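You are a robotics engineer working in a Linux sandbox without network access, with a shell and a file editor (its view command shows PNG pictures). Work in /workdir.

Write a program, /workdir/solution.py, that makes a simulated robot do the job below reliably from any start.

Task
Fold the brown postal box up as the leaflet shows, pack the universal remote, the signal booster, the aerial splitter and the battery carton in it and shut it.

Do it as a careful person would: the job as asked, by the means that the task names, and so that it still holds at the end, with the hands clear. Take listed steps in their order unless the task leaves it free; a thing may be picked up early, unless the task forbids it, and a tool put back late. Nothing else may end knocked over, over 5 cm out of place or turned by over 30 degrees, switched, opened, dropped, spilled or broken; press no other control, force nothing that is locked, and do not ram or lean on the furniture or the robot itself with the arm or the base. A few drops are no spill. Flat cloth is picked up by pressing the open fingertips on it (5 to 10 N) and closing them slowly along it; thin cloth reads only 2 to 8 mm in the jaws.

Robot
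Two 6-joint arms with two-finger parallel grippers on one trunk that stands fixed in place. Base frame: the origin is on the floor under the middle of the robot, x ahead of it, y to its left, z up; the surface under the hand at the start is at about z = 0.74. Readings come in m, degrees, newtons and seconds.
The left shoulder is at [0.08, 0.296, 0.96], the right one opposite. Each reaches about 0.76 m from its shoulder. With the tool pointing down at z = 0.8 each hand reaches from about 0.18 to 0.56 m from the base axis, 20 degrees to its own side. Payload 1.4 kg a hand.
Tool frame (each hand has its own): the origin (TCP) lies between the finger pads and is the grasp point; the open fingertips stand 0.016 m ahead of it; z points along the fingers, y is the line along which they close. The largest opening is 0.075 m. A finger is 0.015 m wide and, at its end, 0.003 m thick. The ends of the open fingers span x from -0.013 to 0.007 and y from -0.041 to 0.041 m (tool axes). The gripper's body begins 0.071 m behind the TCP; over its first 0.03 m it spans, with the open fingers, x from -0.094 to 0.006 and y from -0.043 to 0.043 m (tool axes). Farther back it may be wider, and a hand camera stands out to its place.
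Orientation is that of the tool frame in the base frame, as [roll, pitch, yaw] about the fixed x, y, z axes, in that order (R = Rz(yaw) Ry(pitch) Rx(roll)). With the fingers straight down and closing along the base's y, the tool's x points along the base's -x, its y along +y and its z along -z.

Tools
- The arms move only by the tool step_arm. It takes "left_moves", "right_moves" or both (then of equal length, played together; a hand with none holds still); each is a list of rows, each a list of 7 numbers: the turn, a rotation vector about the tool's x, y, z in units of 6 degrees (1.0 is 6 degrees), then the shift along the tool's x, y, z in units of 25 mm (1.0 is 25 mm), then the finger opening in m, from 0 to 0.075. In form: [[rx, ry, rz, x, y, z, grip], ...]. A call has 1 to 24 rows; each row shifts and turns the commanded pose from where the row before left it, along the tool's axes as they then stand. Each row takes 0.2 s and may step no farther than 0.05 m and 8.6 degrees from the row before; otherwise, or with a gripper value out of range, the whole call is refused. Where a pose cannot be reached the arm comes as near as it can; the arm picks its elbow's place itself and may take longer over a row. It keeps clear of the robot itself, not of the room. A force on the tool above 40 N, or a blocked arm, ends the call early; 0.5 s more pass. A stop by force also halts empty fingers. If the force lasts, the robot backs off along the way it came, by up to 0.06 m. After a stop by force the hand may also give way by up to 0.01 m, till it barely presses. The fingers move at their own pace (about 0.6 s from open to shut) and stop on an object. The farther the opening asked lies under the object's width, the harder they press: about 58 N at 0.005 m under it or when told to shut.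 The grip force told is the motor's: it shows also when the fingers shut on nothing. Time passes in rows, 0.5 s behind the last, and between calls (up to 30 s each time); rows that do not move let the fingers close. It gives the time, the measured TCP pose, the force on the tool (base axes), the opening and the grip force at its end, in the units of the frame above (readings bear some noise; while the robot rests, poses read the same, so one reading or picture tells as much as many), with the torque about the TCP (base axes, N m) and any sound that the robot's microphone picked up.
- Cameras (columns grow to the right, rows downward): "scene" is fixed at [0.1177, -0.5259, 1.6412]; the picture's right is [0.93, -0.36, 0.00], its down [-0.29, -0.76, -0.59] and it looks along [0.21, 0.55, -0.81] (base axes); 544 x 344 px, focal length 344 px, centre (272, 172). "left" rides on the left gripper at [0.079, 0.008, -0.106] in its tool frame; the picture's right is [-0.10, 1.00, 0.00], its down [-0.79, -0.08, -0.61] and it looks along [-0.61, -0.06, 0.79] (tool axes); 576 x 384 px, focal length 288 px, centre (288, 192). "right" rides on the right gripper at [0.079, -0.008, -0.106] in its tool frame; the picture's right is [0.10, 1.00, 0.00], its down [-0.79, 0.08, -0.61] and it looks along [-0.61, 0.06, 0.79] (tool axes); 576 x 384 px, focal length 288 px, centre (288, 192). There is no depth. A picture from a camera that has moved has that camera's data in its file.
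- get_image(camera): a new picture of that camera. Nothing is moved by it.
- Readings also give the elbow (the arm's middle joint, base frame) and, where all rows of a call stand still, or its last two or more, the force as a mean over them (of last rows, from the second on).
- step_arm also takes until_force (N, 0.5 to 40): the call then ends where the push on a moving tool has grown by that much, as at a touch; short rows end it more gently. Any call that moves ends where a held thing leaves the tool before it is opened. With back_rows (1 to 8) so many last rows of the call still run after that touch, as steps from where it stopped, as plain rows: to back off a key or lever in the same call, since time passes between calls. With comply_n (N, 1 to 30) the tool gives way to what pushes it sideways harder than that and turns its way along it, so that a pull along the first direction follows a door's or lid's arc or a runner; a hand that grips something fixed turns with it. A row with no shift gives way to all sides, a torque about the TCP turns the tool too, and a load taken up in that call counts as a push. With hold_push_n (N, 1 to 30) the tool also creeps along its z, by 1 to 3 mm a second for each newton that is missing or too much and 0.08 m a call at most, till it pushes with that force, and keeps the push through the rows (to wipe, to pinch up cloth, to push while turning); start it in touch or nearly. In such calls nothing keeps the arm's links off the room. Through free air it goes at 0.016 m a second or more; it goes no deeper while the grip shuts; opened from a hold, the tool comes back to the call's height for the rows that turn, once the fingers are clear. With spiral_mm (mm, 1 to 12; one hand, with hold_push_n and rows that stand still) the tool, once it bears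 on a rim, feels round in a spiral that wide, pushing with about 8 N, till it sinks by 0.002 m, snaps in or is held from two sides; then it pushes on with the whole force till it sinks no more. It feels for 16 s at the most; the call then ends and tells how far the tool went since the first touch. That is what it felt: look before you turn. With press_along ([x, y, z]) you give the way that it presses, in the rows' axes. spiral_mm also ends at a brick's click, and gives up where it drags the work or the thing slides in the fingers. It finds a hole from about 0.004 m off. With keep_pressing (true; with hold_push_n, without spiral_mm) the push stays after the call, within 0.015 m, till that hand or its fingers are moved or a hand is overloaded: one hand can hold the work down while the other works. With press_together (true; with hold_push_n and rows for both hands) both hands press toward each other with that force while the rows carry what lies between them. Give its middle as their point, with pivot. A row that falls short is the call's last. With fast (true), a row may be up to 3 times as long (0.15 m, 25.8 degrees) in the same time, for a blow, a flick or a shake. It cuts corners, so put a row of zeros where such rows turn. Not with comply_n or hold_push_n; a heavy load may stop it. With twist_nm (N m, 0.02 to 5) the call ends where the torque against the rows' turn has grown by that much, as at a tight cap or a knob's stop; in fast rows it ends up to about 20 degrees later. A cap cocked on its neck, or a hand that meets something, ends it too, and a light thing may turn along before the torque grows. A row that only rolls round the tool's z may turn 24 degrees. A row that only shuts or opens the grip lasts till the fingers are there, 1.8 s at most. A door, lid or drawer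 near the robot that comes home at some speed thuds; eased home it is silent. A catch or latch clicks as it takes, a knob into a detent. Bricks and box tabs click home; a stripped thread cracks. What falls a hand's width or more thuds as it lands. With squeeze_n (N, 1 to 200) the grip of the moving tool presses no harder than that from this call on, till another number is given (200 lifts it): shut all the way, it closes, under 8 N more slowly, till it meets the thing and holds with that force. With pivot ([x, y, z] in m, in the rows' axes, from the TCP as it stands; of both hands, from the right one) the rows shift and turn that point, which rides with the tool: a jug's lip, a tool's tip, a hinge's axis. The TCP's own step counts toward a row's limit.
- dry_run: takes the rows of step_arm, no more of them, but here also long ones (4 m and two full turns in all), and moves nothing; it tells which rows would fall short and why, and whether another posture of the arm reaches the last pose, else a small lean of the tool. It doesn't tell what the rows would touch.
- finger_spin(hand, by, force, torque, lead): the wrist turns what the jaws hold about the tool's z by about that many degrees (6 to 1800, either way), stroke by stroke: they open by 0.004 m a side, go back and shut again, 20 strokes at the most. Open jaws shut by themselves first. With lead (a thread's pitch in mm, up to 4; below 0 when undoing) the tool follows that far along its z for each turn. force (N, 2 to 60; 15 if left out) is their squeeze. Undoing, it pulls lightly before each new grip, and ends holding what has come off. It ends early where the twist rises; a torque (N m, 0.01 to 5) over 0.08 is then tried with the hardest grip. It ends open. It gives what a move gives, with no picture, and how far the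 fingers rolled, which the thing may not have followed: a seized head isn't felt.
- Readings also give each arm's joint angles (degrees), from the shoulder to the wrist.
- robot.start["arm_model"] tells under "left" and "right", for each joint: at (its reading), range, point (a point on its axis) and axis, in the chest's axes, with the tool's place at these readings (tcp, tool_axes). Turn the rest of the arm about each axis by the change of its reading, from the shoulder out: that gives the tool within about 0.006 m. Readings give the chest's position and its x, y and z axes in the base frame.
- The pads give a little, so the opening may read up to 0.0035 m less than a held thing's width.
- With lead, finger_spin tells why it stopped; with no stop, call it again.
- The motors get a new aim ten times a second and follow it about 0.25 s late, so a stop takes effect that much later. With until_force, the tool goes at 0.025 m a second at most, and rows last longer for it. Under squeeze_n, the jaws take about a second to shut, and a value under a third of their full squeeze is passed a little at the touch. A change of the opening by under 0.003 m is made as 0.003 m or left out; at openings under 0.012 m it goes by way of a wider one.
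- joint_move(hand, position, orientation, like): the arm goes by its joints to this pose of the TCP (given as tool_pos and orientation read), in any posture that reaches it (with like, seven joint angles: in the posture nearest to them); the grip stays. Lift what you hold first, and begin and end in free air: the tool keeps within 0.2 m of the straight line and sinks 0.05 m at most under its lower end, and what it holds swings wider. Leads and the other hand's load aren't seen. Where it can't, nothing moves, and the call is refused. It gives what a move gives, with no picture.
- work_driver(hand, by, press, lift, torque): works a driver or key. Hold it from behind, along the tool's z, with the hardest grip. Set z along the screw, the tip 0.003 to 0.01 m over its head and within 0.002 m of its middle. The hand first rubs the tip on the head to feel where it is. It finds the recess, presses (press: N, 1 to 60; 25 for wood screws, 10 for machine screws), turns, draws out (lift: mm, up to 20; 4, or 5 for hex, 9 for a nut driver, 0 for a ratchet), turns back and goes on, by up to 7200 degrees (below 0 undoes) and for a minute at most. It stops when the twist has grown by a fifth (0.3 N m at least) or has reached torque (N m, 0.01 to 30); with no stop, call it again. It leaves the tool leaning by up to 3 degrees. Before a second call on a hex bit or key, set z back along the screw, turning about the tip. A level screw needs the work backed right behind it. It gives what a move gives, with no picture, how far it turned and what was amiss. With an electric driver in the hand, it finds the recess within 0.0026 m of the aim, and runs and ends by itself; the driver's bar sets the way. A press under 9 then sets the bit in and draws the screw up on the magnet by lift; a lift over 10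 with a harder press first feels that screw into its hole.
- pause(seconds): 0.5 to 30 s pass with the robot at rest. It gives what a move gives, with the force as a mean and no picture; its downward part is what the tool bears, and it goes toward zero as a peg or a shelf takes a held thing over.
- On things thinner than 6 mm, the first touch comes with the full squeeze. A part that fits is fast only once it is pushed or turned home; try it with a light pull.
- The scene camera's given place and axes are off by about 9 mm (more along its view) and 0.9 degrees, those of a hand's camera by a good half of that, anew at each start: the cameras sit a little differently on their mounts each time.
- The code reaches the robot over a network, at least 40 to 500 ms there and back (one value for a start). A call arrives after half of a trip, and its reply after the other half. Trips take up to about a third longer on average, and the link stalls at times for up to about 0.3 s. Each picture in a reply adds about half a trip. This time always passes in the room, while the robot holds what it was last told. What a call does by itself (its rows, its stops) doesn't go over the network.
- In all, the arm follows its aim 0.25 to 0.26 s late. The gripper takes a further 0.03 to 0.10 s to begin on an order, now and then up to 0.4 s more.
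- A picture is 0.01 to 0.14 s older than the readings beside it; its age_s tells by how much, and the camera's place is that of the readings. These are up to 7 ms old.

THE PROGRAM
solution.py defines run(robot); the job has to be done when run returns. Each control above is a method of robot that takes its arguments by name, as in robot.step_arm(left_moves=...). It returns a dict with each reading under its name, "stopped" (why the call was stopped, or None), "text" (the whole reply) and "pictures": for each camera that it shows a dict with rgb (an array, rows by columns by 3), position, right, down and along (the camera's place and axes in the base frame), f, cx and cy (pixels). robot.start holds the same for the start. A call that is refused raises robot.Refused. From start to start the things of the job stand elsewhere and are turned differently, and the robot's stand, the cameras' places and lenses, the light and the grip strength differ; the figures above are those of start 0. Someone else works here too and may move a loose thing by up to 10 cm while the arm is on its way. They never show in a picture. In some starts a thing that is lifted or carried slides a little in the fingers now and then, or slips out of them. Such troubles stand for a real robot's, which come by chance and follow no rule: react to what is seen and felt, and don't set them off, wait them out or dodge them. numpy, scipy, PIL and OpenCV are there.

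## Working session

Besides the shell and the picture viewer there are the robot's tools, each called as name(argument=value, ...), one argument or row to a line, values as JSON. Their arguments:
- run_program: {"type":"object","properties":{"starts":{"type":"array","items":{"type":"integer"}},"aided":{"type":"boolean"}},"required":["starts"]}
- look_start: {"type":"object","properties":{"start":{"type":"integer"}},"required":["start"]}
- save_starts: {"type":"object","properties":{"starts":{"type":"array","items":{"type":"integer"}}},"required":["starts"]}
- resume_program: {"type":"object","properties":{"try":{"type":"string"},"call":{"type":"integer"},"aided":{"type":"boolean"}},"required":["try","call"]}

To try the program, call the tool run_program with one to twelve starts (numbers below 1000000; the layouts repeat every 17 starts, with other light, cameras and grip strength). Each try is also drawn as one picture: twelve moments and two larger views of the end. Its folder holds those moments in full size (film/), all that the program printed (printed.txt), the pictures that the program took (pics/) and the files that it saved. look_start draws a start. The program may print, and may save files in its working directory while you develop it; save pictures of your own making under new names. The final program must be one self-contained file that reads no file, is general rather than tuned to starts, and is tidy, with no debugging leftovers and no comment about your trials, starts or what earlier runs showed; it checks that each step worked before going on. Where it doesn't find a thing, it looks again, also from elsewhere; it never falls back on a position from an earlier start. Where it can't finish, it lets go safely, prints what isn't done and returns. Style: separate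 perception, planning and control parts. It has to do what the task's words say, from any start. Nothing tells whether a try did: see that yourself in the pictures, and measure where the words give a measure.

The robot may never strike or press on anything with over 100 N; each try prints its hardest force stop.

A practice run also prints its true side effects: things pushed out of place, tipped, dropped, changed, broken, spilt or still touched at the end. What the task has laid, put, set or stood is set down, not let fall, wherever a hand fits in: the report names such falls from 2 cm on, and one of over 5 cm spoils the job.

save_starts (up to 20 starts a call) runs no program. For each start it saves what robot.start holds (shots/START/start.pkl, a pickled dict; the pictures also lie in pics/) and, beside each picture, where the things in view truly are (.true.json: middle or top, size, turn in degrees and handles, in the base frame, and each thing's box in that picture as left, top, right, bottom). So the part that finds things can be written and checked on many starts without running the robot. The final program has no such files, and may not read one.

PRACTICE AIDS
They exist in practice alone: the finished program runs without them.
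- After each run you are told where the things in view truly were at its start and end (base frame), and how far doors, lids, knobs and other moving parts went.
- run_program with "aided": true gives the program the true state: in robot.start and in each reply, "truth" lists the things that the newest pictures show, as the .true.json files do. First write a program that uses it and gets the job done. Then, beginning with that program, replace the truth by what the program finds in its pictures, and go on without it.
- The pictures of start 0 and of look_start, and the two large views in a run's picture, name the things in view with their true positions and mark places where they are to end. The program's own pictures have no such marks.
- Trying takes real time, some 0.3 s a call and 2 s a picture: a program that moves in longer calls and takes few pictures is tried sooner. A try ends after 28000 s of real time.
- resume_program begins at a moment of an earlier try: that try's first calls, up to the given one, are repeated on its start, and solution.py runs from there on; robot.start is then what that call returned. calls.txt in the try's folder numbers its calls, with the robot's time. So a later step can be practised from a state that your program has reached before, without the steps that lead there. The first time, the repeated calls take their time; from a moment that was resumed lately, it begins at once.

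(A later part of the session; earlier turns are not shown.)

```bash
cd /workdir; cat src/folding.py
```

```text
from handling import *

# ======================================================================================================================
# Steps: folding the box
# ======================================================================================================================


class Hold:
    """A shut hand that presses the box down at a spot while the other one works."""

    def __init__(self, w, arm, spot, tilt=32, push=20):
        self.w, self.arm, self.spot, self.push = w, arm, spot, push
        self.R = tool(EX, EY if arm is w.front_hand else -EY, tilt)

    def at(self, height, push=0.0):
        return self.w.aim(self.spot + vec(z=height), self.R, grip=0, force=vec(z=-push))

    def __enter__(self):
        self.w.travel({self.arm: self.at(75)})
        self.w.move({self.arm: self.at(12)})
        self.w.move({self.arm: [self.at(3), self.at(3, self.push)]}, step=0.006)
        return self

    def __exit__(self, trouble, *_):
        if trouble is None:
            self.w.move({self.arm: [self.at(3), self.at(12)]}, step=0.01)
            self.w.move({self.arm: [self.at(70), Aim(shifted(self.at(100).T, -0.04 * self.at(0).T[:3, 2] * [1, 1, 0]))]})


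def slide_box(w, goal, push=10):
    """Slides the box over the table under one fingertip of each hand."""
    spots = {w.front_hand: (vec(22, -32, 3), tool(EX, EY, 25)), w.lid_hand: (vec(20, 190, 3), tool(EX, -EY, 20))}
    if w.packed:
        spots = {w.front_hand: (vec(20, 105, 3), tool(EX, EY, 22)), w.lid_hand: (vec(20, 245, 3), tool(EX, -EY, 22))}

    def aims(frame, height=0, force=0.0, ahead=None):
        result = {}
        for arm, (spot, R) in spots.items():
            place = apply(frame, (spot + vec(z=height)) * MM)
            drag = 0 if ahead is None else 0.6 * unit(apply(ahead, spot * MM) - place + 1e-9)
            result[arm] = w.aim(apply(inv(w.box), place) / MM, w.box[:3, :3].T @ goal[:3, :3] @ R, grip=0)
            result[arm].force = force * (drag - EZ)
        return result

    def through(*stages):
        return {arm: [stage[arm] for stage in stages] for arm in spots}

    w.rise(*spots)
    w.travel(aims(w.box, 75), rest=2)
    w.look(w.lid_hand)
    start, (distance, angle) = w.box, gap(w.box, goal)
    shares = np.linspace(0, 1, int(max(distance / 0.012, angle / 3)) + 2)[1:]
    w.move(aims(start, 9))
    w.move(through(aims(start), aims(start, force=push)), step=0.006)
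    w.move(through(*[aims(blend(start, goal, t), 0, push, blend(start, goal, t + 0.01)) for t in shares]), step=0.015, rest=2)
    w.move(through(aims(goal, force=push), aims(goal), aims(goal, 9)), step=0.01)
    w.move(aims(goal, 140), rest=2)
    w.box = goal
    try:
        w.look(w.lid_hand, slide=(0.01, 2.5))
    except Trouble:
        find_box_again(w)


def bring_box(w, goal):
    """Slides the box to a place. The fingertips slip on it, so they are led a little beyond."""
    middle, lost = vec(20, 80) * MM, vec()
    for slid in range(6):
        distance, angle = gap(w.box, goal)
        if max(distance / 0.016, angle / 5) < (1.8 if w.packed else 0.75 if slid else 1):
            return
        centre, way = apply(goal, middle), unit(apply(goal, middle) - apply(w.box, middle) + 1e-9)
        turn = rot(EZ, np.clip(0.45 * wrap(heading(goal[:, 1]) - heading(w.box[:, 1])), -10, 10))
        target = pose(centre - turn @ centre + way * np.clip(0.55 * lost @ way, 0, 0.012), turn) @ goal
        slide_box(w, target)
        lost = apply(target, middle) - apply(w.box, middle)
    if gap(w.box, goal)[0] > 0.03 or gap(w.box, goal)[1] > 8:
        raise Trouble('the box does not slide to its place')


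def lift_edge(w, arm, name, edge, inward, along, top=24):
    """Gives a flat panel a first bend: one finger pins the card down while the other pinches its edge and rolls it up."""
    def at(roll, opening, grip, force, z=3, inset=72):
        R = tool(along, -inward, roll)
        return w.aim(edge + inward * inset + vec(z=z), R, pad(R, -inward, (opening + 3) * MM), grip * MM, vec(z=-force))

    rows = [(-3.4, 73, 72), (-2.8, 71, 69), (-2.2, 70, 66), (-1.6, 70, 63), (-1, 70, 60), (0, 70, 57), (2, 70, 0), (5, 69, 0)]
    rows += [(roll, 69 - roll ** 2 / 150, 0) for roll in np.linspace(5, top, int(top / 4.5))[1:]]
    for push in (28, 29, 30, 30):
        w.travel({arm: at(-3, 75, 75, 0, 75, 74)})
        for z in (16, 10):
            w.move({arm: at(-3, 75, 75, 0, z, 74)}, rest=2)
            w.look(arm)
        w.move({arm: [at(-3, 75, 75, 0, inset=74), at(-4, 75, 75, push, inset=74)]}, step=0.004)
        w.move({arm: [at(*row, push) for row in rows]}, squeeze_n=15)
        slipped = arm.opening < 0.05
        w.move({arm: [at(top, 70, 75, push / 2, 3, 70), at(top, 75, 75, 0, 3, 70), at(top - 5, 75, 75, 0, 12, 68),
                      at(20, 75, 75, 0, 22, 70), at(28, 75, 75, 0, 20, 100)]}, rest=2, squeeze_n=200)
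        w.expect({name: 0}, 5)
        w.look(arm, [{name: angle} for angle in (0, 12, 26)], slide=(0.008, 2.0) if slipped else (0.002, 0.7))
        if w.folds[name] > (9 if slipped else 6):
            return
    raise Trouble(f'the edge of the {name} does not come up')


class Panel:
    """A side, a wing or the flap: a panel that is raised by a finger's pad and bent well past its angle."""

    def __init__(self, w, name, arm, hinge, inward, depth, along):
        self.w, self.name, self.arm, self.hinge, self.inward, self.depth, self.along = w, name, arm, hinge, inward, depth, along
        self.R = tool(along, inward, 8) if name == 'flap' else tool(along, 8 * inward - 15 * along, 17)
        self.point = pad(self.R, inward)

    def start(self):
        """The first bend, unless the panel has it already."""
        edge = self.hinge - self.inward * self.depth - self.along * (0 if self.name == 'flap' else 7)
        if self.w.folds[self.name] <= 6:
            lift_edge(self.w, self.arm, self.name, edge, self.inward, self.along)
        else:
            self.w.travel({self.arm: self.beside(self.w.folds[self.name], -60, 9)})

    def beside(self, angle, overlap, back=0.0, push=0.0):
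        """The pad on the panel's edge, its end reaching `overlap` below it."""
        c, s = cos_sin(angle)
        place = self.hinge - self.inward * (self.depth * c + 1.5 * s + back) + vec(z=1.5 + max(self.depth * s - overlap, 0.5))
        return self.w.aim(place, self.R, self.point, OPEN, self.inward * push)

    def on(self, angle, push=0.0, back=0.0):
        """The finger on the panel's outer face."""
        spot = (self.hinge - self.inward * (self.depth - 11))[:2]
        place, normal = against(self.name, {**self.w.folds, self.name: angle}, spot, self.R, self.point)
        return self.w.aim(place - back * normal, self.R, self.point, OPEN, normal * push)

    def ready(self):
        if self.w.folds[self.name] < 45:
            self.w.move({self.arm: self.beside(self.w.folds[self.name], -15, 9)})

    def bend(self, angle, push, rest):
        """Raises the panel, bends it to that angle for `rest` rows and lets it spring back."""
        w, arm, start = self.w, self.arm, self.w.folds[self.name]
        if start < 70:
            w.move({arm: [self.beside(start, -15, 9), self.beside(start, 0, 9)]}, rest=2)
            w.look(arm)
            start = w.folds[self.name]
            overlap = min(14, self.depth * cos_sin(start)[1] - 1)
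            w.move({arm: self.beside(start, overlap + 2, 7)}, rest=2)
            way = [self.beside(start, overlap + 2, 2), self.beside(start, overlap, 0, 4)]
            way += [self.beside(a, np.interp(a, [start, start + 40], [overlap, 14]), 0, 4) for a in np.arange(start + 7, 80, 9)]
        else:
            w.move({arm: self.beside(start - 10, -20, 10)})
            way = [self.beside(start - 10, 14, 10)]
        way += [self.on(a, np.interp(a, [90, 135, max(angle, 136)], [4, 6, push])) for a in np.linspace(90, angle, 8)]
        w.move({arm: way}, step=0.012, rest=rest)
        w.move({arm: [self.on(a, 0, 3) for a in np.arange(angle - 10, 85, -15)] + [self.on(78, 0, 8)]}, step=0.015)

    def measure(self, expected):
        """The panel's angle, from where its top edge stands out against the table."""
        w = self.w
        w.move({self.arm: [self.beside(78, -45, 8),
                           w.aim(self.hinge + self.inward * 45 + self.along * 10 + vec(z=100), tool(self.along))]}, rest=2)
        w.expect({self.name: expected}, 8)
        w.look(self.arm, [{self.name: angle} for angle in (expected, 60, 30, 8)], slide=(0.002, 0.7))
        return w.folds[self.name]


def raise_side(w, s):
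    side = Panel(w, named('side', s), w.front_hand, vec(s * 101.5, -25), vec(-s), 49.3, -EY)
    w.travel({w.lid_hand: w.aim(vec(20, 150, 110), tool(EX, -EY, 32), grip=0)})
    side.start()
    side.ready()
    with Hold(w, w.lid_hand, vec(10, 55)):
        for angle, push, rest in ((156, 20, 14), (160, 25, 20), (163, 28, 24)):
            side.bend(angle, push, rest)
            w.expect({named('front ear', s): -33, named('back ear', s): -33}, 8)
            if side.measure(87) > 82:
                return
    raise Trouble(f'the {side.name} does not stay up')


def fold_ear(w, arm, s, end, top=160):
    """Sweeps an ear round into the box with the outer finger's pad."""
    name, side = named('front ear' if end < 0 else 'back ear', s), named('side', s)

    def at(angle, up=0.0, push=0.0, opening=None):
        lean = np.interp(angle, [50, 150], [5, -14]) + np.interp(angle, [30, 70, 110, 150], [0, 1, 1, 0]) * (90 - w.folds[side])
        R = rot(EY, s * lean) @ tool(end * EY, -end * EY, 38)
        opening = opening or np.interp(angle, [-30, 10, 70, 110], [0.065, 0.04, 0.03, 0.014])
        point = pad(R, vec(-s), opening)
        spot = (s * 116, end * np.interp(angle, [10, 60, 110, 150], [122, 117, 117, 121]))
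        place, normal = against(name, {**w.folds, name: angle}, spot, R, point)
        return w.aim(place + vec(z=up), R, point, opening, normal * push)

    angles = np.r_[np.arange(-40, 100, 14), np.linspace(100, top, 6)]
    for _ in range(3):
        w.travel({arm: at(-55, 60)}, rest=2)
        w.look(arm)
        w.move({arm: [at(-55)] + [at(a, push=np.interp(a, [-40, 0, 160], [0, 1.5, 3])) for a in angles]}, step=0.015, rest=3)
        w.move({arm: [at(top - back, up, 0, 0.014) for back, up in ((15, 5), (35, 12), (55, 25), (65, 70))]}, step=0.02, rest=2)
        w.expect({side: w.folds[side] - 4, name: 10}, 5)
        shot = w.look(arm, [{name: angle} for angle in (88, 10, -33)])
        w.folds[name] = find_fold(shot, inv(w.box) @ shot.camera, w.folds, name, np.arange(-44, 125, 3))
        if w.folds[name] > 72:
            return
    raise Trouble(f'the {name} does not stay in')


def square_side(w, arm, s):
    """Nudges a side, which the ears have drawn outward, upright again."""
    R = tool(EY, -EY, 30)

    def at(x, z, push=0.0):
        return w.aim(vec(s * x, 25, z), R, pad(R, vec(-s), 0.04), 0.04, vec(-s * push))

    w.move({arm: [at(122, 85), at(122, 33)]})
    w.move({arm: [at(108, 33), at(101, 33, 3)]}, step=0.008, rest=3)
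    w.move({arm: [at(118, 33), at(118, 85)]})
    w.expect({named('side', s): 88}, 4)


def fold_ears(w):
    for end, worker, holder, spot in ((-1, w.front_hand, w.lid_hand, vec(20, 60)), (1, w.lid_hand, w.front_hand, vec(22, -32))):
        todo = [s for s in (-1, 1) if w.folds[named('front ear' if end < 0 else 'back ear', s)] <= 72]
        if todo:
            w.travel({worker: w.aim(vec(0, end * 170, 120), tool(end * EY, -end * EY, 20))})
            with Hold(w, holder, spot):
                for s in todo:
                    fold_ear(w, worker, s, end)
                w.rise(worker)


def square_sides(w):
    arm = w.lid_hand
    view = w.aim(vec(0, 90, 170), tool(EY), grip=OPEN)
    w.travel({arm: view})
    with Hold(w, w.front_hand, vec(22, -30)):
        todo = (1, -1)
        for _ in range(3):
            for s in todo:
                square_side(w, arm, s)
            w.travel({arm: view}, rest=2)
            w.look(arm)
            todo = [s for s in (1, -1) if w.folds[named('side', s)] < 84]
            if not todo:
                return
    raise Trouble('the sides lean outward')


FRONT_STATES = [dict(front=front, rim=rim, inner=inner) for front, rim, inner in (
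    (0, 0, 0), (0, 5, 9), (25, 8, 12), (45, 15, 20), (50, 40, 15), (52, 51, 64), (70, 60, 80), (89, 90, 89))]


def at_front(w, y, z, tilt, opening, force=(0, 0, 0), grip=None):
    """The front hand with the end of its inner finger at y, z."""
    R = tool(EX, EY, tilt)
    return w.aim(vec(12, y, z), R, pad(R, -EY, opening * MM), opening * MM if grip is None else grip, force)


def roll_front(w, arm):
    """Scoops the front wall up and rolls its upper part over the ears."""
    def rising(angle, back=0.0, up=0.0, push=0.0):
        T = panel_poses({**w.folds, 'front': angle})['inner']
        _, y, z = apply(T, vec(0, -162, -6) * MM) / MM
        return at_front(w, y - back, max(z, 2) + up, np.interp(angle, [30, 90], [35, 22]), 0, T[:3, 2] * push)

    def rolling(angle, opening):
        (c, s), off = cos_sin(angle), np.interp(angle, [0, 90], [5, 1.5])
        return at_front(w, -79 + 32 * s - off * c, 53 + 32 * c + off * s, 24, opening,
                        vec(0, c, -s) * np.interp(angle, [0, 40], [3, 5]))

    start, bent = max(w.folds['front'] - 10, 0), w.folds['rim'] + w.folds['inner']
    w.move({arm: [rising(start, 42, 50), rising(start, 38, 6)]}, rest=2)
    w.look(arm)
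    w.move({arm: [rising(start, 33), rising(start, 13)] + [rising(a, push=2.5) for a in np.linspace(start + 10, 88, 9)]},
           step=0.015, rest=1)
    rows = ((15, 0), (30, 20), (45, 35), (60, 45), (75, 50), (85, 52))
    w.move({arm: [rolling(angle, opening) for angle, opening in rows if angle > bent - 5]}, step=0.01, rest=1)


def right_front(w, arm):
    """Pushes a front wall that is rolled over, but has sprung outward, upright between the open fingers."""
    def at(angle, up=0.0, push=0.0):
        (c, s), (across, rise) = cos_sin(angle), 75 * np.array(cos_sin(36))
        return at_front(w, -81.7 - 34 * c - 3 * s + across, 34 * s + rise + up, 36, 75, vec(y=push))

    start = max(w.folds['front'] - 22, 15)
    w.move({arm: [at(start, 50), at(start)]}, rest=2)
    w.move({arm: [at(a, 0, 4) for a in np.linspace(start + 15, 90, 6)] + [at_front(w, -46, 66, 32, 47, (0, 2, -2))]}, step=0.01, rest=1)


def tuck_front(w, arm):
    """Folds the inner wall down between the fingers."""
    at = partial(at_front, w)
    w.move({arm: [at(-46, 50, 22, 44, (0, 0, -5)), at(-46, 40, 16, 40, (0, 0, -5))]}, step=0.004, rest=1)
    if arm.force[2] > 18:
        raise Trouble('the inner wall does not fold down')
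    w.move({arm: [at(-46, 25, 8, 38, (0, 0, -4)), at(-47, 10, 0, 36, (0, 0, -2))]}, step=0.005, rest=2)
    w.move({arm: [at(-55, 10, 0, 28), at(-61, 10, 0, 22)]}, step=0.003, rest=2)


def lock_front(w, arm):
    """Clamps the double wall, strokes the tabs down into their slots and presses them home from above."""
    def around(z, opening, push=0.0, grip=None):
        return at_front(w, wall + opening / 2, z, 0, opening, (0, 0, -push), grip)

    def on_top(z, push=0.0):
        return w.aim(vec(12, wall + 4, z), tool(unit(EX + EY)), grip=0, force=vec(z=-push))

    wall = -78.3
    for squeeze, push in ((14, 20), (18, 24), (22, 26)):
        w.move({arm: around(11, 9.8, grip=0)}, step=0.003, rest=5)
        if not 0.005 < arm.opening < 0.012:
            raise Trouble('the double wall is not between the fingers')
        wall = apply(inv(w.box), apply(arm.pose(), TIP))[1] / MM
        let_go(w, arm, 0.017)
        w.move({arm: around(18, 17)}, rest=1)
        w.move({arm: around(18, 9.8, grip=0)}, rest=7, squeeze_n=squeeze)
        w.move({arm: around(9, 9.8, push, grip=0)}, step=0.003, rest=3)
        w.move({arm: around(11, 9.8, grip=0)}, rest=1)
        let_go(w, arm, 0.022 if w.clicks >= 2 else 0.017)
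        if w.clicks >= 2:
            break
    w.move({arm: around(72, 22)}, step=0.015, rest=2)
    w.move({arm: on_top(68)}, rest=2)
    w.move({arm: [on_top(54), on_top(52, 12), on_top(52, 25)]}, step=0.004, rest=3)
    w.move({arm: [on_top(54), on_top(72)]}, rest=1)
    w.rise(arm)


def front_is_locked(w):
    return w.clicks >= 2 and w.folds['front'] > 80 and w.folds['rim'] + w.folds['inner'] > 165


def fold_front(w):
    arm = w.front_hand
    if front_is_locked(w):
        return
    w.clicks = 0
    w.travel({w.lid_hand: w.aim(vec(20, 150, 110), tool(EX, -EY, 32), grip=0)})
    if w.folds['front'] + w.folds['rim'] + w.folds['inner'] <= 6:
        lift_edge(w, arm, 'inner', vec(18, -185.3), EY, EX, top=33)
    w.travel({arm: at_front(w, -190, 45 + 90 * cos_sin(w.folds['front'])[1], 30, 0)})
    with Hold(w, w.lid_hand, vec(20, 15)):
        (roll_front if w.folds['rim'] + w.folds['inner'] < 80 else right_front)(w, arm)
        tuck_front(w, arm)
        lock_front(w, arm)
    w.expect(dict.fromkeys(('side+', 'side-', 'front ear+', 'front ear-'), 89), 2)
    w.expect(FRONT_STATES[-1], 3)
    stand_by(w, w.lid_hand)
    look_over(w, arm, -20, FRONT_STATES[-4:])
    if not front_is_locked(w):
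        raise Trouble('the tabs of the front wall are not home')


def fold_lid_panel(w, panel, attempts, expected, least):
    w.travel({w.front_hand: w.aim(vec(15, 60, 130), tool(EX, EY, 32), grip=0)})
    panel.start()
    panel.ready()
    with Hold(w, w.front_hand, vec(15, 150)):
        for attempt in attempts:
            panel.bend(*attempt)
            if panel.measure(expected) > least:
                return
    raise Trouble(f'the {panel.name} does not stay up')


def fold_wing(w, s):
    wing = Panel(w, named('wing', s), w.lid_hand, vec(s * 96.8, 238), vec(-s), 41.6, EY)
    fold_lid_panel(w, wing, ((165, 11, 10), (168, 14, 18), (172, 18, 24)), 95, 91)


def fold_flap(w):
    """The flap is left short of square: it then presses on the front wall from inside and keeps the lid shut."""
    flap = Panel(w, 'flap', w.lid_hand, vec(15, 283.5), -EY, 41.5, EX)
    fold_lid_panel(w, flap, ((128, 6, 6), (134, 6, 8), (142, 7, 10)), 68, 60)


# ======================================================================================================================
# Steps: shutting the lid
# ======================================================================================================================

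LID_STATES = [dict(back=back, lid=lid, flap=flap) for back, lid, flap in (
    (88, 92, 88), (86, 84, 80), (80, 65, 68), (65, 50, 68), (50, 40, 68), (32, 18, 66), (13, 7, 66), (0, 0, 66))]


def swing_lid(w, arm):
    """Swings the lid up by a wing and back, which leaves it far enough off the table for a finger to get under it."""
    def at(angle, grip, up=0):
        back = np.interp(angle, [0, 20, 50, 90], [0, 13, 32, 54])
        wing = panel_poses({**w.folds, 'back': back, 'lid': angle - back})['wing+']
        return w.aim(apply(wing, vec(116, 228, 1.5) * MM) / MM + vec(z=up), tool(EY, -EY, 34 - angle), grip=grip)

    w.travel({arm: at(0, 0.04, 50)}, rest=2)
    w.look(arm)
    w.move({arm: [at(0, 0.04), at(0, 0)]}, rest=4)
    w.move({arm: [at(a, 0) for a in np.linspace(6, 52, 8)]}, step=0.025, rest=3)
    w.move({arm: [at(a, 0) for a in np.linspace(52, 20, 5)] + [at(20, 0.04)]}, step=0.025, rest=3)
    w.move({arm: at(20, 0.04, 90)}, rest=1)
    w.expect({'back': 13, 'lid': 7}, 4)
    w.expect({'wing+': w.folds['wing+'] - 3}, 4)


def sweep_lid(w, arm):
    """Gets under the lid and sweeps it over: the back wall comes upright and the lid hangs over the box."""
    R = tool(EX, -EY, 45)

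    def under(back, lid, spot):
        place, normal = against('lid', {**w.folds, 'back': back, 'lid': lid}, (0, spot), R, TIP)
        return w.aim(place, R, grip=0, force=normal)

    rows = [(13, 7, 262), (22, 13, 262), (32, 18, 262), (43, 24, 260), (56, 28, 255), (68, 28, 235), (78, 30, 215),
            (85, 37, 212), (88, 47, 212), (88, 58, 212)]
    way = [under(*row) for row in rows if row[0] + row[1] > min(w.folds['back'] + w.folds['lid'] - 35, 90)]
    w.travel({arm: w.aim(vec(0, 318, 140), R, grip=0)}, rest=1)
    if len(way) == len(rows):
        way = [w.aim(vec(0, 312, 40), R), w.aim(vec(0, 305, 7), R), w.aim(vec(0, 275, 6), R)] + way
    w.move({arm: way}, step=0.025, rest=1)
    w.expect({'back': 89}, 2)
    w.expect({'lid': 55}, 5)


def astride(w, lid, flap, lever=28, push=(0, 0), up=0.0):
    """One finger's end on the lid and the other's on the flap, for these fold angles."""
    poses = panel_poses({**w.folds, 'back': 88.5, 'lid': lid, 'flap': flap})
    upper, lower = (apply(poses[name], vec(0, y) * MM) / MM + vec(z=up) for name, y in (('lid', 263.5), ('flap', 283.5 + lever)))
    span = upper - lower
    return w.aim(upper - span / 2, tool(EX, EY, heading(span[1:])), grip=np.linalg.norm(span) * MM, force=(0, push[0], -push[1]))


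def shut_lid(w):
    front, back = w.front_hand, w.lid_hand
    stand_by(w, back)
    rim = Hold(w, front, vec(0, -79.5, 49), tilt=42, push=14)
    w.travel({front: rim.at(50)}, rest=2)
    w.look(front)
    rim.__enter__()
    if w.folds['back'] + w.folds['lid'] < 16:
        swing_lid(w, back)
    sweep_lid(w, back)

    upright = tool(EX, EY, 25)
    w.move({front: [rim.at(3), w.aim(rim.spot + vec(0, -15, 12), rim.R), w.aim(vec(0, -125, 100), upright),
                    w.aim(vec(0, -110, 165), upright, grip=0.05)]}, step=0.025, rest=2)
    w.look(front)
    w.move({front: [astride(w, 55, 60, 38, up=25)] + [astride(w, lid, 60, 33, (0, 1)) for lid in (56, 61, 66)]}, step=0.01, rest=2)
    w.expect({'lid': 66}, 4)

    def behind(y, z, push=0.0):
        return w.aim(vec(0, y, z), tool(EX, -EY, 22), force=vec(z=-push))

    w.move({back: [Aim(shifted(back.pose(), w.box[:3, :3] @ vec(0, 0.08, 0.02))), behind(135, 70), behind(116, 22)]}, rest=2)
    w.look(back)
    w.move({back: [behind(95, 7), behind(80, 5), behind(80, 0), behind(80, 0, 20)]}, step=0.008, rest=1)

    w.move({front: [astride(w, 66, flap, 28, (push, 1)) for flap, push in ((68, 0), (78, 1), (88, 2.5), (98, 4), (108, 5), (120, 6))]},
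           step=0.006, rest=3)
    w.move({front: [astride(w, *row) for row in ((70, 120, 28, (6, 1.5)), (74, 118, 27, (6, 1.5)), (78, 116, 25, (6, 2)),
                                                 (80.5, 112, 21, (6, 3)), (83, 106, 16, (6, 4)))]}, step=0.008, rest=2)
    w.move({front: [astride(w, *row) for row in ((83.5, 75, 18, (2, 4)), (84, 45, 26, (0, 4)), (85, 20, 36, (0, 4)))]},
           step=0.008, rest=2)
    w.move({front: [astride(w, lid, 20, 38, (0, 4)) for lid in (88, 92)]}, step=0.006, rest=4)
    w.move({front: [astride(w, 92, 20, 38, up=up) for up in (5, 30, 90)]}, step=0.015)
    w.move({back: [behind(80, 0), behind(100, 12), behind(150, 110)]}, step=0.02)
    check_lid(w)


def check_lid(w):
    stand_by(w, *w.arms.values())
    w.expect(LID_STATES[0], 6)
    look_over(w, w.lid_hand, 40, LID_STATES)
    if w.folds['back'] < 80 or w.folds['back'] + w.folds['lid'] < 175:
        raise Trouble('the lid does not stay shut')
```

```bash
cd /workdir; cat src/control.py src/job.py
```

```text
from perception import *

# ======================================================================================================================
# Control
# ======================================================================================================================


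class Trouble(Exception):
    """A step has not worked out."""


class Aim:
    """A wanted tool pose in the base frame, with the opening and the force that a point of the tool is to exert."""

    def __init__(self, T, grip=None, force=(0, 0, 0), point=TIP):
        self.T, self.grip, self.force, self.point = T, grip, np.array(force, float), point


class Arm:
    """One arm's readings, its calibration, and the pose that it was last told."""

    def __init__(self, name, start):
        self.name = name
        self.update(start)
        self.commanded, self.grip, self.adrift = self.read, OPEN, False
        self.given_mount = self.mount = inv(self.read) @ Shot(name, start['pictures'][name]).camera
        self.offsets, self.gains, self.hidden = np.zeros(6), np.ones(3), None
        self.shift, self.twist = vec(), np.eye(3)

    def update(self, reading):
        own = {key[len(self.name) + 1:]: value for key, value in reading.items() if key.startswith(self.name)}
        self.read = pose(own['tool_pos'], Rotation.from_euler('xyz', own['orientation'], degrees=True).as_matrix())
        self.joints = inverse(self.name, self.read)
        if self.joints is None:
            self.joints = np.delete(own['joint angles'], 2)
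        self.opening, self.force = own['opening'], np.array(own.get('mean force', own['wrist_force']))

    def modelled(self, joints):
        return forward(self.name, joints + self.offsets + sag(self.name, joints))

    def pose(self):
        """Where the tool truly is: by the calibration, and by what the last look has added to it."""
        T = self.modelled(self.joints)
        return pose(T[:3, 3] + self.shift, self.twist @ T[:3, :3])

    def command(self, aim):
        """The pose to command so that the soft joints put the tool at the aim and exert its force there."""
        T = pose(aim.T[:3, 3] - self.shift, self.twist.T @ aim.T[:3, :3])
        q = inverse(self.name, T)
        if q is None:
            raise Trouble(f'the {self.name} arm cannot reach {T[:3, 3].round(2)}')
        torque = jacobian(self.name, q).T @ np.r_[aim.force, np.cross(T[:3, :3] @ aim.point, aim.force)]
        q = q - self.offsets - sag(self.name, q) + np.degrees(torque / JOINT_STIFFNESS)
        return forward(self.name, np.clip(q, JOINT_LIMITS[:, 0] + 1.5, JOINT_LIMITS[:, 1] - 1.5))

    def track(self, aims, step, by_joints):
        """The rows' poses and openings that lead through the aims."""
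        rows, last, grip = [], self.commanded, self.grip
        for aim in aims if isinstance(aims, list) else [aims]:
            T, before, grip = self.command(aim), grip, grip if aim.grip is None else aim.grip
            a, b = inverse(self.name, last), inverse(self.name, T)
            if b is None:
                raise Trouble(f'the {self.name} arm cannot reach {T[:3, 3].round(2)}')
            for count in range(1, 200):
                shares = np.arange(count + 1) / count
                way = [forward(self.name, a + t * (b - a)) if by_joints and a is not None else blend(last, T, t)
                       for t in shares]
                if all(distance <= step and angle <= 8 for distance, angle in map(gap, way, way[1:])):
                    break
            rows += [(P, before + t * (grip - before) if grip else 0) for P, t in zip(way[1:], shares[1:])]
            last = T
        return rows

    def row(self, T, grip):
        """The step_arm row toward a pose."""
        distance, angle = gap(self.commanded, T)
        T = blend(self.commanded, T, 1 / max(1, distance / 0.049, angle / 8.5))
        D = inv(self.commanded) @ T
        self.commanded, self.grip = T, float(np.clip(grip, 0, OPEN))
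        return [*(log_rot(D[:3, :3]) / 6).tolist(), *(D[:3, 3] / 0.025).tolist(), self.grip]


class Rig:
    """The robot: moves both arms and takes pictures."""

    def __init__(self, robot):
        self.robot = robot
        self.arms = {name: Arm(name, robot.start) for name in SIDE}
        self.clicks, self.carrying, self.grasp = 0, None, None

    def other(self, arm):
        return self.arms['left' if arm.name == 'right' else 'right']

    def note(self, reading):
        self.clicks += reading['text'].count('click')
        for arm in self.arms.values():
            arm.update(reading)
        return reading

    def play(self, tracks, **options):
        """Plays {arm: [(pose, opening), ...]}, a row for each."""
        count = max(len(track) for track in tracks.values())
        tracks = {arm: track + track[-1:] * (count - len(track)) for arm, track in tracks.items()}
        done = 0
        while done < count:
            rows = {arm.name + '_moves': [arm.row(*row) for row in track[done:done + 24]] for arm, track in tracks.items()}
            reading = self.note(self.robot.step_arm(**rows, **options))
            short = re.search(r'(left|right) hand out of reach.*?row (\d+).*?short by ([\d.]+) m and ([\d.]+)', reading['text'])
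            if reading['stopped']:
                for arm in self.arms.values():      # a stop leaves both arms where they are, so both are led on again
                    tracks.setdefault(arm, [(arm.commanded, arm.grip)] * count)
                    arm.commanded, arm.adrift = arm.read, True
                if 'held thing' not in reading['stopped']:
                    raise Trouble(reading['stopped'])
                if self.carrying:
                    raise Trouble(f'the {self.carrying} slipped out of the fingers')
                row = re.search(r'row (\d+)', reading['stopped'])
                done = min(done + max(1, int(row.group(1)) - 1 if row else 1), count - 1)
            elif short:
                done += int(short.group(2))
                for arm, track in tracks.items():
                    arm.commanded, arm.adrift = track[done - 1][0], True
                if float(short.group(3)) > 0.006 or float(short.group(4)) > 3:
                    self.arms[short.group(1)].commanded = self.arms[short.group(1)].read
                    raise Trouble(f'the {short.group(1)} arm cannot take a pose')
            else:
                done += 24

    def anchor(self, arm):
        """After a stop the rows go on from a pose that is only roughly known; a move by the joints sets it anew."""
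        T = arm.commanded
        angles = Rotation.from_matrix(T[:3, :3]).as_euler('xyz', degrees=True)
        try:
            self.note(self.robot.joint_move(hand=arm.name, position=T[:3, 3].tolist(), orientation=angles.tolist(),
                                            like=np.insert(arm.joints, 2, 0).tolist()))
            arm.adrift = False
        except self.robot.Refused:
            pass

    def move(self, plans, step=0.03, rest=0, by_joints=False, **options):
        """Leads each arm through its aims, at most `step` a row, and stays for `rest` rows."""
        tracks = {arm: arm.track(aims, step, by_joints) for arm, aims in plans.items()}
        self.play({arm: rows + rows[-1:] * rest for arm, rows in tracks.items()}, **options)

    def travel(self, plans, rest=0):
        """A longer move through free air."""
        for arm in plans:
            arm.shift, arm.twist = vec(), np.eye(3)
        self.move(plans, step=0.045, rest=rest, by_joints=True)
        for arm in plans:
            if arm.adrift:
                self.anchor(arm)

    def rise(self, *arms, height=0.11):
        poses = {arm: arm.pose() for arm in arms}
        self.move({arm: Aim(shifted(T, vec(z=max(0, TABLE + height - T[2, 3])))) for arm, T in poses.items()})

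    def withdraw(self):
        """Loosens the jaws and draws each hand back along its fingers, wherever a step has left it."""
        self.play({arm: [(arm.commanded, arm.opening + 0.012 * (arm.opening > 0.001))] * 3 for arm in self.arms.values()})
        low = [arm for arm in self.arms.values() if arm.pose()[2, 3] < TABLE + 0.19]
        if low:
            self.move({arm: Aim(arm.pose() @ pose(vec(z=-0.05), np.eye(3))) for arm in low}, step=0.012, squeeze_n=200)

    def wait(self, seconds):
        self.note(self.robot.pause(seconds=seconds))

    def shoot(self, arm):
        shot = Shot(arm.name, self.robot.get_image(camera=arm.name)['pictures'][arm.name], arm.given_mount)
        if shot.joints is None:
            shot.joints = arm.joints
        arm.joints = shot.joints
        return self.located(shot)

    def located(self, shot):
        """The shot with its camera's pose and colours by the calibration."""
        arm = self.arms[shot.name]
        shot.camera, shot.gains = arm.modelled(shot.joints) @ arm.mount, arm.gains
        if arm.hidden is not None:
            shot.hidden = arm.hidden if arm.opening > OPEN - 0.004 else filled_in(arm.hidden)
        return shot


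class Workplace(Rig):
    """The robot with what it knows of the table, the box and the things."""

    def __init__(self, robot):
        super().__init__(robot)
        self.box = self.front_hand = self.lid_hand = self.far_place = self.near_place = None
        self.edge = self.table = self.leaflet = None
        self.folds, self.doubts = dict(FLAT), dict(FLAT)
        self.places, self.packed = {}, []

    def expect(self, angles, doubt):
        self.folds.update(angles)
        self.doubts.update(dict.fromkeys(angles, doubt))

    def aim(self, place, R, point=TIP, grip=None, force=(0, 0, 0)):
        """Puts a point of the tool at a place of the box frame (mm), with the tool's axes R in that frame."""
        handed = np.array([1, np.linalg.det(self.box).round(), 1])
        return Aim(self.box @ pose(np.asarray(place) * MM - R @ point, R * handed), grip, self.box[:3, :3] @ force,
                   point * handed)

    def look(self, arm, guesses=({},), slide=(0.003, 1.0), leeway=0.6):
        """Brings the box's place, its folds and the arm's pose up to date by a picture from that hand."""
        shot, reaches = self.shoot(arm), (36, 28, 20, 10, 5, 3) if slide[0] > 0.005 else (20, 10, 5, 3)
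        fit = max((OutlineFit(shot, shot.camera, self.box, {**self.folds, **guess}, self.doubts, slide, (0.0015, 0.4),
                              reaches) for guess in guesses), key=lambda fit: fit.merit)
        self.fit = fit
        if fit.against > max(15, leeway * fit.support):
            raise Trouble('the box is not where, or not as, it was last seen')
        if fit.support >= 12:
            seen, modelled = fit.camera @ inv(arm.mount), shot.camera @ inv(arm.mount)
            arm.shift, arm.twist = seen[:3, 3] - modelled[:3, 3], seen[:3, :3] @ modelled[:3, :3].T
            self.box, self.folds, shot.camera = fit.box, fit.folds, fit.camera
            self.doubts = {name: doubt and max(doubt, 1.5) for name, doubt in fit.doubts.items()}
        return shot
from folding import *

# ======================================================================================================================
# The job
# ======================================================================================================================

ATTEMPTS = 4


def settle(w, *places):
    """Clears the way through these places and slides the box to the first of them."""
    zone = swept_zone([w.box, *places])
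    for name in in_the_way(w, zone):
        set_aside(w, name, zone)
        stand_by(w, *w.arms.values())
    bring_box(w, places[0])


def far_side(w):
    settle(w, w.far_place, w.near_place)
    raise_side(w, -1)


def at_near_place(step, *arguments):
    def run_there(w):
        settle(w, w.near_place)
        step(w, *arguments)
    return run_there


def side_states(s):
    return [{named('side', s): side, named('front ear', s): ear, named('back ear', s): ear}
            for side, ear in ((0, 0), (12, 0), (30, 0), (55, 0), (84, -33))]


def panel_states(name):
    return [{name: angle} for angle in (0, 12, 35, 62, 92)]


# What is done, how, and the states in which a mishap may leave the folds.
STEPS = [('looking the table over', survey, None),
         ('raising the far side', far_side, side_states(-1)),
         ('raising the near side', at_near_place(raise_side, 1), side_states(1)),
         ('folding the ears in', at_near_place(fold_ears), [{'side+': 82, 'side-': 82}]),
         ('squaring the sides', at_near_place(square_sides), [{'side+': 82, 'side-': 82}]),
         ('folding and locking the front wall', at_near_place(fold_front), FRONT_STATES),
         ("folding the lid's near wing", at_near_place(fold_wing, 1), panel_states('wing+')),
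         ("folding the lid's far wing", at_near_place(fold_wing, -1), panel_states('wing-')),
         ("folding the lid's flap", at_near_place(fold_flap), panel_states('flap')),
         *((f'packing the {name}', partial(pack, name=name), [{}]) for name in THINGS),
         ('shutting the lid', at_near_place(shut_lid), LID_STATES)]


def free_hands(w):
    """Puts back what a hand still holds and takes both hands clear of the work."""
    if w.carrying and holds(w):
        set_down(w, w.places[w.carrying])
    w.carrying = None
    w.withdraw()
    w.rise(*w.arms.values(), height=0.16)
    stand_by(w, *w.arms.values())


def carry_out(w, text, step, states):
    """Does a step, after a mishap once more from a fresh look. Returns whether it is done."""
    for attempt in range(ATTEMPTS):
        try:
            if attempt and states:
                find_box_again(w, states)
            step(w)
            return True
        except (Trouble, w.robot.Refused) as trouble:
            print(f'{text}: {trouble}')
        for _ in range(3):
            try:
                free_hands(w)
                break
            except (Trouble, w.robot.Refused) as trouble:
                print(f'freeing the hands: {trouble}')
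    return False


def run(robot):
    w = Workplace(robot)
    for k, step in enumerate(STEPS):
        if not carry_out(w, *step):
            print('Not done:', '; '.join(text for text, _, _ in STEPS[k:]))
            return
    print('The box is folded, packed and shut.')
```

```bash
cd /workdir; cat src/planning.py src/surveying.py
```

```text
from control import *

# ======================================================================================================================
# Planning
# ======================================================================================================================

# ---- How the fingers meet the card -----------------------------------------------------------------------------------

def tool(x, toward=None, tilt=0.0):
    """Fingers down with the tool's x along x, then tilted so that they point that much toward a level direction."""
    R = np.c_[x, np.cross(-EZ, x), -EZ]
    return R if toward is None else rot(np.cross(-EZ, unit(toward)), tilt) @ R


def gaze(x, y, z, facing=0.0, tilt=0.0, lean=0.0):
    """A tool pose whose camera looks toward a heading."""
    ahead = rot(EZ, facing)[:, 0]
    return pose([x, y, z], rot(ahead, lean) @ tool(-ahead, ahead, tilt))


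def pad(R, facing, opening=OPEN):
    """The end of the finger whose pad faces that way, in the tool frame."""
    return vec(0, -np.sign(R[:, 1] @ facing) * opening / 2, TIP[2])


def finger_surface():
    """Points on the pad and the back of the finger on the +y side, with the jaws shut."""
    points = []
    for up in np.arange(0, 62, 2.0):
        thickness = np.interp(up, [0, 16, 36, 61], [3, 5, 11, 25])
        for x in np.linspace(-6 - up, 6.5, 7 + int(up / 2)):
            points += [(x, 0, 16 - up), (x, np.interp(x, [-6 - up, -6], [3, thickness]), 16 - up)]
    return np.array(points) * MM


FINGER = finger_surface()


def against(name, folds, spot, R, point):
    """Where a finger's end is when the finger touches a panel's outer face near a spot, and the face's inward normal."""
    T = panel_poses(folds)[name]
    finger = np.vstack([FINGER * [1, side, 1] - TIP for side in ([np.sign(point[1])] if point[1] else [1, -1])])
    surface = finger @ (T[:3, :3].T @ R).T + vec(*spot) * MM
    depth = surface[within(PANELS[name][3], surface[:, :2]), 2].max()
    return apply(T, vec(*spot) * MM - depth * EZ) / MM, T[:3, 2]


# ---- Room on the table -----------------------------------------------------------------------------------------------

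class Solid:
    """A box-shaped region, given by its frame and its lowest and highest corner in that frame."""

    def __init__(self, frame, low, high):
        self.frame, self.low, self.high = frame, np.array(low, float), np.array(high, float)

    def points(self, spacing=0.012):
        axes = [np.linspace(a, b, 2 + int((b - a) / spacing)) for a, b in zip(self.low, self.high)]
        grid = np.stack(np.meshgrid(*axes), -1).reshape(-1, 3)
        return apply(self.frame, grid[((grid == self.low) | (grid == self.high)).any(1)])

    def distance(self, points):
        local = apply(inv(self.frame), points)
        return np.linalg.norm(np.maximum(0, np.maximum(self.low - local, local - self.high)), axis=-1).min()


def clearance(solids, points):
    return min((solid.distance(points) for solid in solids), default=1.0)


def thing_solid(name, place):
    size = THINGS[name].size
    return Solid(place, size * [-0.5, -0.5, 0], size * [0.5, 0.5, 1])


def card_solids(box, folds):
    return [Solid(box @ T, [*PANELS[name][3].min(0), 0], [*PANELS[name][3].max(0), CARD * MM])
            for name, T in panel_poses(folds).items()]


def leaflet_solids(foot):
    """The leaflet, which leans back from its foot, and the room behind it."""
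    if foot is None:
        return []
    along = vec(*(foot[1] - foot[0]))
    frame = pose([*foot[0], TABLE], rot(EZ, heading(along) - 90) @ rot(EY, 30))
    return [Solid(frame, (0, -0.015, 0), (0.25, np.linalg.norm(along) + 0.015, 0.34))]


def work_zone(box):
    """Where the card lies and the hands come low while the box is folded."""
    return [Solid(box, vec(-x, low) * MM, vec(x, high, 30) * MM)
            for x, low, high in ((155, -140, 280), (100, -190, 326), (30, -235, 345))]


def swept_zone(frames):
    """Where the card passes as it slides through these frames, and the work zone at the last one."""
    way = [blend(a, b, t) for a, b in zip(frames, frames[1:]) for t in np.linspace(0, 1, 7)[1:]]
    return [solid for frame in way for solid in card_solids(frame, FLAT)] + work_zone(frames[-1])


HAND_BODY = np.vstack([Solid(np.eye(4), vec(*low) * MM, vec(*high) * MM).points(0.02) for low, high in (
    ((-94, -60, -101), (6, 60, -71)), ((-80, -35, -200), (-9, 35, -101)), ((0, -25, -145), (98, 25, -100)))])
TRUNK = [Solid(np.eye(4), (-0.1, -0.47, 0.78), (0.168, 0.47, 0.862)), Solid(np.eye(4), (-0.1, -0.37, 0.86), (0.13, 0.37, 1.05))]


def hand_points(T, opening):
    finger = FINGER[::9] + vec(y=opening / 2)
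    return apply(T, np.vstack([HAND_BODY, finger, finger * [1, -1, 1]]))


def obstacles(w, but=None):
    things = [thing_solid(name, place) for name, place in w.places.items() if name != but]
    return things + card_solids(w.box, w.folds) + leaflet_solids(w.leaflet) + TRUNK


def in_the_way(w, zone):
    """The things that the zone comes near to, and nearer than the card is now."""
    points = {name: thing_solid(name, place).points() for name, place in w.places.items() if name not in w.packed}
    return [name for name in points
            if clearance(zone, points[name]) < np.clip(clearance(card_solids(w.box, w.folds), points[name]), 0.004, 0.016)]


def work_places(w):
    """Two places for the box: one where the far side is within reach, and one for all the rest."""
    s = -np.sign(w.box[1, 1])

    def cost(frame, overhang, best):
        corners = np.vstack([solid.points(0.04) for solid in work_zone(frame)])
        return (200 * max(0, w.edge + overhang - frame[0, 3]) + 20 * np.linalg.norm(frame[:2, 3] * [1, s] - best)
                + 400 * max(0, 0.015 - clearance(leaflet_solids(w.leaflet), corners)) + len(in_the_way(w, work_zone(frame))))

    far = [box_frame(x, s * y, -90 * s) for y in (0.05, 0.07, 0.09, 0.11) for x in np.arange(0.32, 0.332 + y / 2, 0.01)]
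    near = [box_frame(x, s * y, -90 * s) for y in (0, 0.015, 0.03, 0.045) for x in np.arange(0.385, 0.42, 0.01)]
    return min(far, key=lambda frame: cost(frame, 0.05, (0.34, 0.06))), min(near, key=lambda frame: cost(frame, 0.1, (0.395, 0.025)))


# ---- Grasps ----------------------------------------------------------------------------------------------------------

TILTS = (15, 10, 20, 5, 25, 0, 30, 35, -10, -20, -28)


class Grasp:
    """A way to take a thing: the arm, which way round, how far askew and tilted, and how wide the jaws stand."""

    def __init__(self, arm, turn, askew, tilt, opening):
        self.arm, self.turn, self.askew, self.tilt, self.opening = arm, turn, askew, tilt, opening

    def at(self, place, back=0.0):
        x = place[:3, :3] @ rot(EZ, self.turn + self.askew)[:, 0]
        R = tool(x, -x, self.tilt)
        return pose(place[:3, 3] + vec(z=0.004 + back) - R @ TIP, R)


def slot(w, name, turn, aside=0.0):
    """The thing's place in the box, turned so that the tool's x points toward the robot there."""
    x, y = THINGS[name].slot
    return pose(apply(w.box, vec(x + aside, y, CARD) * MM), rot(EZ, heading(w.box[:, 0]) - turn))


def on_card(w, place):
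    return clearance(card_solids(w.box, w.folds), place[:3, 3]) < 0.004


def in_box(w, name, place):
    """Whether the thing lies between the walls, with room for the wings and the flap."""
    corners = apply(inv(w.box) @ place, block(*THINGS[name].size[:2] / MM, 0, 0))[:, :2] / MM
    return bool(((corners > (-96, -71)) & (corners < (96, 81))).all())


def packing_tilts(w, name):
    """The tilts at which the hand fits between the walls and stays clear of the robot."""
    place = slot(w, name, 0, THINGS[name].nudge)
    return [tilt for tilt in TILTS
            if 5 <= tilt <= 25 and clearance(TRUNK, hand_points(Grasp(None, 0, 0, tilt, 0).at(place), 0)) > 0.006]


def plan_grasp(w, name, tilts=TILTS):
    """The least awkward grasp that is within reach and clear of all else, or None."""
    solids, best = obstacles(w, name), (np.inf, None)
    place, width = w.places[name], THINGS[name].size[1]
    room = 0.001 if on_card(w, place) else 0.006
    for arm, turn, askew, tilt, opening in product(w.arms.values(), (0, 180), (0, -10, 10, -20, 20), tilts, (OPEN, width + 0.014)):
        cost = abs(askew) + abs(tilt - 15) / 3 + 10 * (opening < OPEN) + 30 * abs(place[1, 3] - shoulder(arm.name)[1])
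        if cost >= best[0] or askew and opening < OPEN:
            continue
        grasp = Grasp(arm, turn, askew, tilt, opening)
        margin = min(joint_margin(arm.name, grasp.at(place, back)) for back in (0, 0.07))
        if margin > 6 and all(clearance(solids, hand_points(grasp.at(place, up), opening)) > room for up in (0, 0.02)):
            best = min(best, (cost + max(0, 20 - margin), grasp), key=lambda option: option[0])
    return best[1]


def parking_place(w, name, grasp, zone):
    """The nearest free place on the table from which the same hand can pack the thing, or None."""
    s, here = SIDE[grasp.arm.name], w.places[name][:2, 3]
    others = [thing_solid(other, place) for other, place in w.places.items() if other != name]
    spots = sorted(product(np.arange(0.31, 0.55, 0.02), s * np.arange(0.24, 0.63, 0.02)), key=lambda p: np.linalg.norm(p - here))
    for x, y in spots:
        place = lying(x, y, 180 - grasp.turn)
        points = thing_solid(name, place).points(0.02)
        poses = [Grasp(None, grasp.turn, 0, tilt, 0).at(place) for tilt in (15, grasp.tilt)]
        cells = np.round((points[:, :2] - MAP_ORIGIN) / CELL).astype(int)
        if (w.table[cells[:, 0], cells[:, 1]].all() and clearance(zone, points) > 0.032
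                and clearance(others + leaflet_solids(w.leaflet), points) > 0.045
                and all(joint_margin(grasp.arm.name, T) > 12 and clearance(TRUNK, hand_points(T, 0)) > 0.006 for T in poses)):
            return place
    return None


def drawn_in(arm, T, radius=0.40):
    """The pose, moved toward the shoulder if it is farther out than where the hand can sweep clear of the leaflet."""
    out = (T[:3, 3] - shoulder(arm.name)) * [1, 1, 0]
    return shifted(T, -unit(out) * max(0, np.linalg.norm(out) - radius))


def viewpoint(arm, place, height, turn):
    """A pose from which the hand's camera has a good view of a place on the table."""
    out = (place[:3, 3] - shoulder(arm.name)) * [1, 1, 0]
    distance = np.linalg.norm(out)
    spot = shoulder(arm.name) + unit(out) * np.clip(distance - 0.03, 0.22, 0.48)
    T = gaze(max(spot[0], 0.27), spot[1], TABLE + height, heading(out), np.interp(distance, [0.2, 0.5, 0.75], [0, 12, 38]))
    return T @ pose(vec(), rot(EZ, turn))


def plan_fetch(w, arm, name):
    """The poses by which a shut finger draws a thing that is too far off for a grasp toward the shoulder, or None."""
    place, solids = w.places[name], obstacles(w, name)
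    out = unit((place[:3, 3] - shoulder(arm.name)) * [1, 1, 0])
    far_edge = (THINGS[name].size[:2] / 2 / np.maximum(np.abs(out @ place[:3, :2]), 1e-6)).min()
    for beyond in np.arange(0.022, -far_edge - 0.012, -0.005):
        height = np.interp(beyond, [0.004, 0.022], [THINGS[name].size[2], 0.006])
        for tilt, way in product(range(20, 60, 5), (1, -1)):
            R = tool(way * SIDE[arm.name] * np.cross(EZ, out), out, tilt)
            T = pose(place[:3, 3] + out * (far_edge + beyond) + vec(z=height) - R @ TIP, R)
            if (min(joint_margin(arm.name, shifted(T, by)) for by in (vec(), vec(z=0.04), -0.14 * out)) > 2
                    and clearance(solids, hand_points(T, 0)) > 0.008):
                return T, out, np.interp(beyond, [0.004, 0.022], [7, 2])
    return None
from planning import *

# ======================================================================================================================
# Steps: looking the table over
# ======================================================================================================================

# Views are given for the left hand, as x, y, z, facing, tilt and lean; the close ones from the middle of the blank.
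WIDE_VIEWS = ((0.27, 0.36, 1.0, 30, -7, 0), (0.28, 0.27, 1.0, -50, -7, 0))
FAR_VIEWS = ((0.30, 0.31, 0.93, 5, 20, 0),)
SPARE_VIEWS = ((0.30, 0.30, 0.92, -30, 22, 0), (0.26, 0.42, 0.92, 60, 5, 0), (0.38, 0.36, 0.98, 10, 5, 0))
CLOSE_VIEWS = ((-0.06, 0.10, 0.12, -75, 10, 0), (-0.08, 0.13, 0.10, 0, 0, -35), (-0.08, 0.03, 0.20, -15, 0, 0),
               (-0.11, 0.0, 0.08, 0, -8, 0), (-0.04, -0.03, 0.10, -10, 15, -30), (-0.04, -0.03, 0.09, 55, 15, 0),
               (-0.07, 0.05, 0.10, 0, 5, 20))
STAND_BY = (0.29, 0.35, 0.94, 0, 0, 0)


def view(arm, x, y, z, facing, tilt, lean):
    s = SIDE[arm.name]
    return gaze(x, s * y, z, s * facing, tilt, s * lean)


def reach(w, arm, aim, rest=0):
    """Travels to an aim, going straight in and out where the hand is far from the shoulder."""
    way = [drawn_in(arm, T) for T in (arm.pose(), aim.T) if gap(T, drawn_in(arm, T))[0] > 0.02]
    if gap(arm.pose(), aim.T)[0] < 0.15:
        way = []
    w.travel({arm: [Aim(shifted(T, vec(z=max(0, TABLE + 0.11 - T[2, 3]))), aim.grip) for T in way] + [aim]}, rest)


def stand_by(w, *arms):
    """Takes the hands up and to their own sides."""
    for arm in arms:
        if gap(arm.pose(), view(arm, *STAND_BY))[0] > 0.02:
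            w.rise(arm)
            reach(w, arm, Aim(view(arm, *STAND_BY)))


def look_around(w, views):
    shots = []
    for row in views:
        w.travel({arm: Aim(view(arm, *row), OPEN) for arm in w.arms.values()}, rest=3)
        shots += [w.shoot(arm) for arm in w.arms.values()]
    return shots


def balance(w, shots):
    for arm in w.arms.values():
        arm.gains = white_balance([shot for shot in shots if shot.name == arm.name])
    for shot in shots:
        w.located(shot)


def note_things(w, shots, names):
    """Notes where these things are seen best. Returns those that are not seen."""
    missing = []
    for name in names:
        sightings = [find_thing(shot, name, w.arms[shot.name].hidden) for shot in shots]
        best = max(filter(None, sightings), key=lambda sighting: sighting.quality, default=None)
        if best and best.quality > 1.5:
            w.places[name] = best.place
        else:
            w.places.pop(name, None)
            missing.append(name)
    return missing


def search(w, names, shots=()):
    """Finds the things in the pictures at hand, or in new ones from more and more places."""
    for views in (WIDE_VIEWS + FAR_VIEWS, SPARE_VIEWS):
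        names = note_things(w, shots, names)
        if not names:
            return
        stand_by(w, *w.arms.values())
        shots = look_around(w, views)
    names = note_things(w, shots, names)
    if names:
        raise Trouble('cannot find the ' + ' and the '.join(names))


def survey(w):
    """Finds the blank, calibrates both arms on it and finds everything else."""
    arms = list(w.arms.values())
    shots = look_around(w, FAR_VIEWS + WIDE_VIEWS)
    balance(w, shots)
    scene = Shot('scene', w.robot.get_image(camera='scene')['pictures']['scene'])
    scene.gains = white_balance([scene])
    box, score = find_box(shots + [scene], [FLAT], range(0, 360, 4))
    if score < 0.6:
        raise Trouble('cannot find the flat box')
    x, y, _ = apply(box, vec(y=0.07))
    for arm in arms:
        stand_by(w, *arms)
        for dx, dy, dz, *angles in CLOSE_VIEWS:
            T = view(arm, np.clip(x + dx, 0.28, 0.345), np.clip(y * SIDE[arm.name] + dy, -0.03, 0.3), TABLE + dz, *angles)
            if joint_margin(arm.name, T) > 3:
                w.travel({arm: Aim(T)}, rest=3)
                shots.append(w.shoot(arm))
    stand_by(w, *arms)

    for arm in arms:
        arm.offsets, arm.mount = np.zeros(6), arm.given_mount
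    balance(w, shots)
    w.box, calibrations, agreeing = calibrate(shots, box)
    if agreeing < 6:
        raise Trouble('the pictures of the flat box do not agree')
    for arm in arms:
        arm.offsets, arm.mount = calibrations[arm.name]
        arm.hidden = find_gripper([shot for shot in shots if shot.name == arm.name])
    w.front_hand, w.lid_hand = sorted(arms, key=lambda arm: SIDE[arm.name] * w.box[1, 1])
    shots = [w.located(shot) for shot in shots]
    w.edge, w.table = find_table(shots)
    if w.edge is None:
        raise Trouble("cannot find the table's edge")
    w.leaflet = find_leaflet(shots, w.edge)
    search(w, THINGS, shots)
    w.far_place, w.near_place = work_places(w)


def look_over(w, arm, y, guesses, slide=(0.006, 1.5)):
    """Looks at the box from well above a place on its middle line."""
    x, y, _ = apply(w.box, vec(y=y) * MM)
    T = view(arm, np.clip(x - 0.1, 0.28, 0.38), max(y * SIDE[arm.name], 0), TABLE + 0.22, -10, 0, 0)
    w.travel({arm: Aim(T, OPEN)}, rest=3)
    w.look(arm, guesses, slide, leeway=0.4)
    stand_by(w, arm)


def find_box_again(w, guesses=({},)):
    """Finds the box and its folds when they are not known for sure; the guesses tell how the folds may stand."""
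    def look_closely():
        for arm, y, slide in ((w.lid_hand, 100, (0.02, 4.0)), (w.front_hand, -20, (0.006, 1.5))):
            w.doubts.update(dict.fromkeys(guesses[0], 8))
            look_over(w, arm, y, guesses, slide)

    stand_by(w, *w.arms.values())
    known, folds = w.box, dict(w.folds)
    try:
        look_closely()
    except Trouble:
        stand_by(w, *w.arms.values())
        shots, headings = look_around(w, WIDE_VIEWS), heading(known[:, 1]) + np.arange(-48, 49, 3)
        w.box, w.folds = find_box(shots, [{**folds, **guess} for guess in guesses], headings)[0], folds
        look_closely()
```

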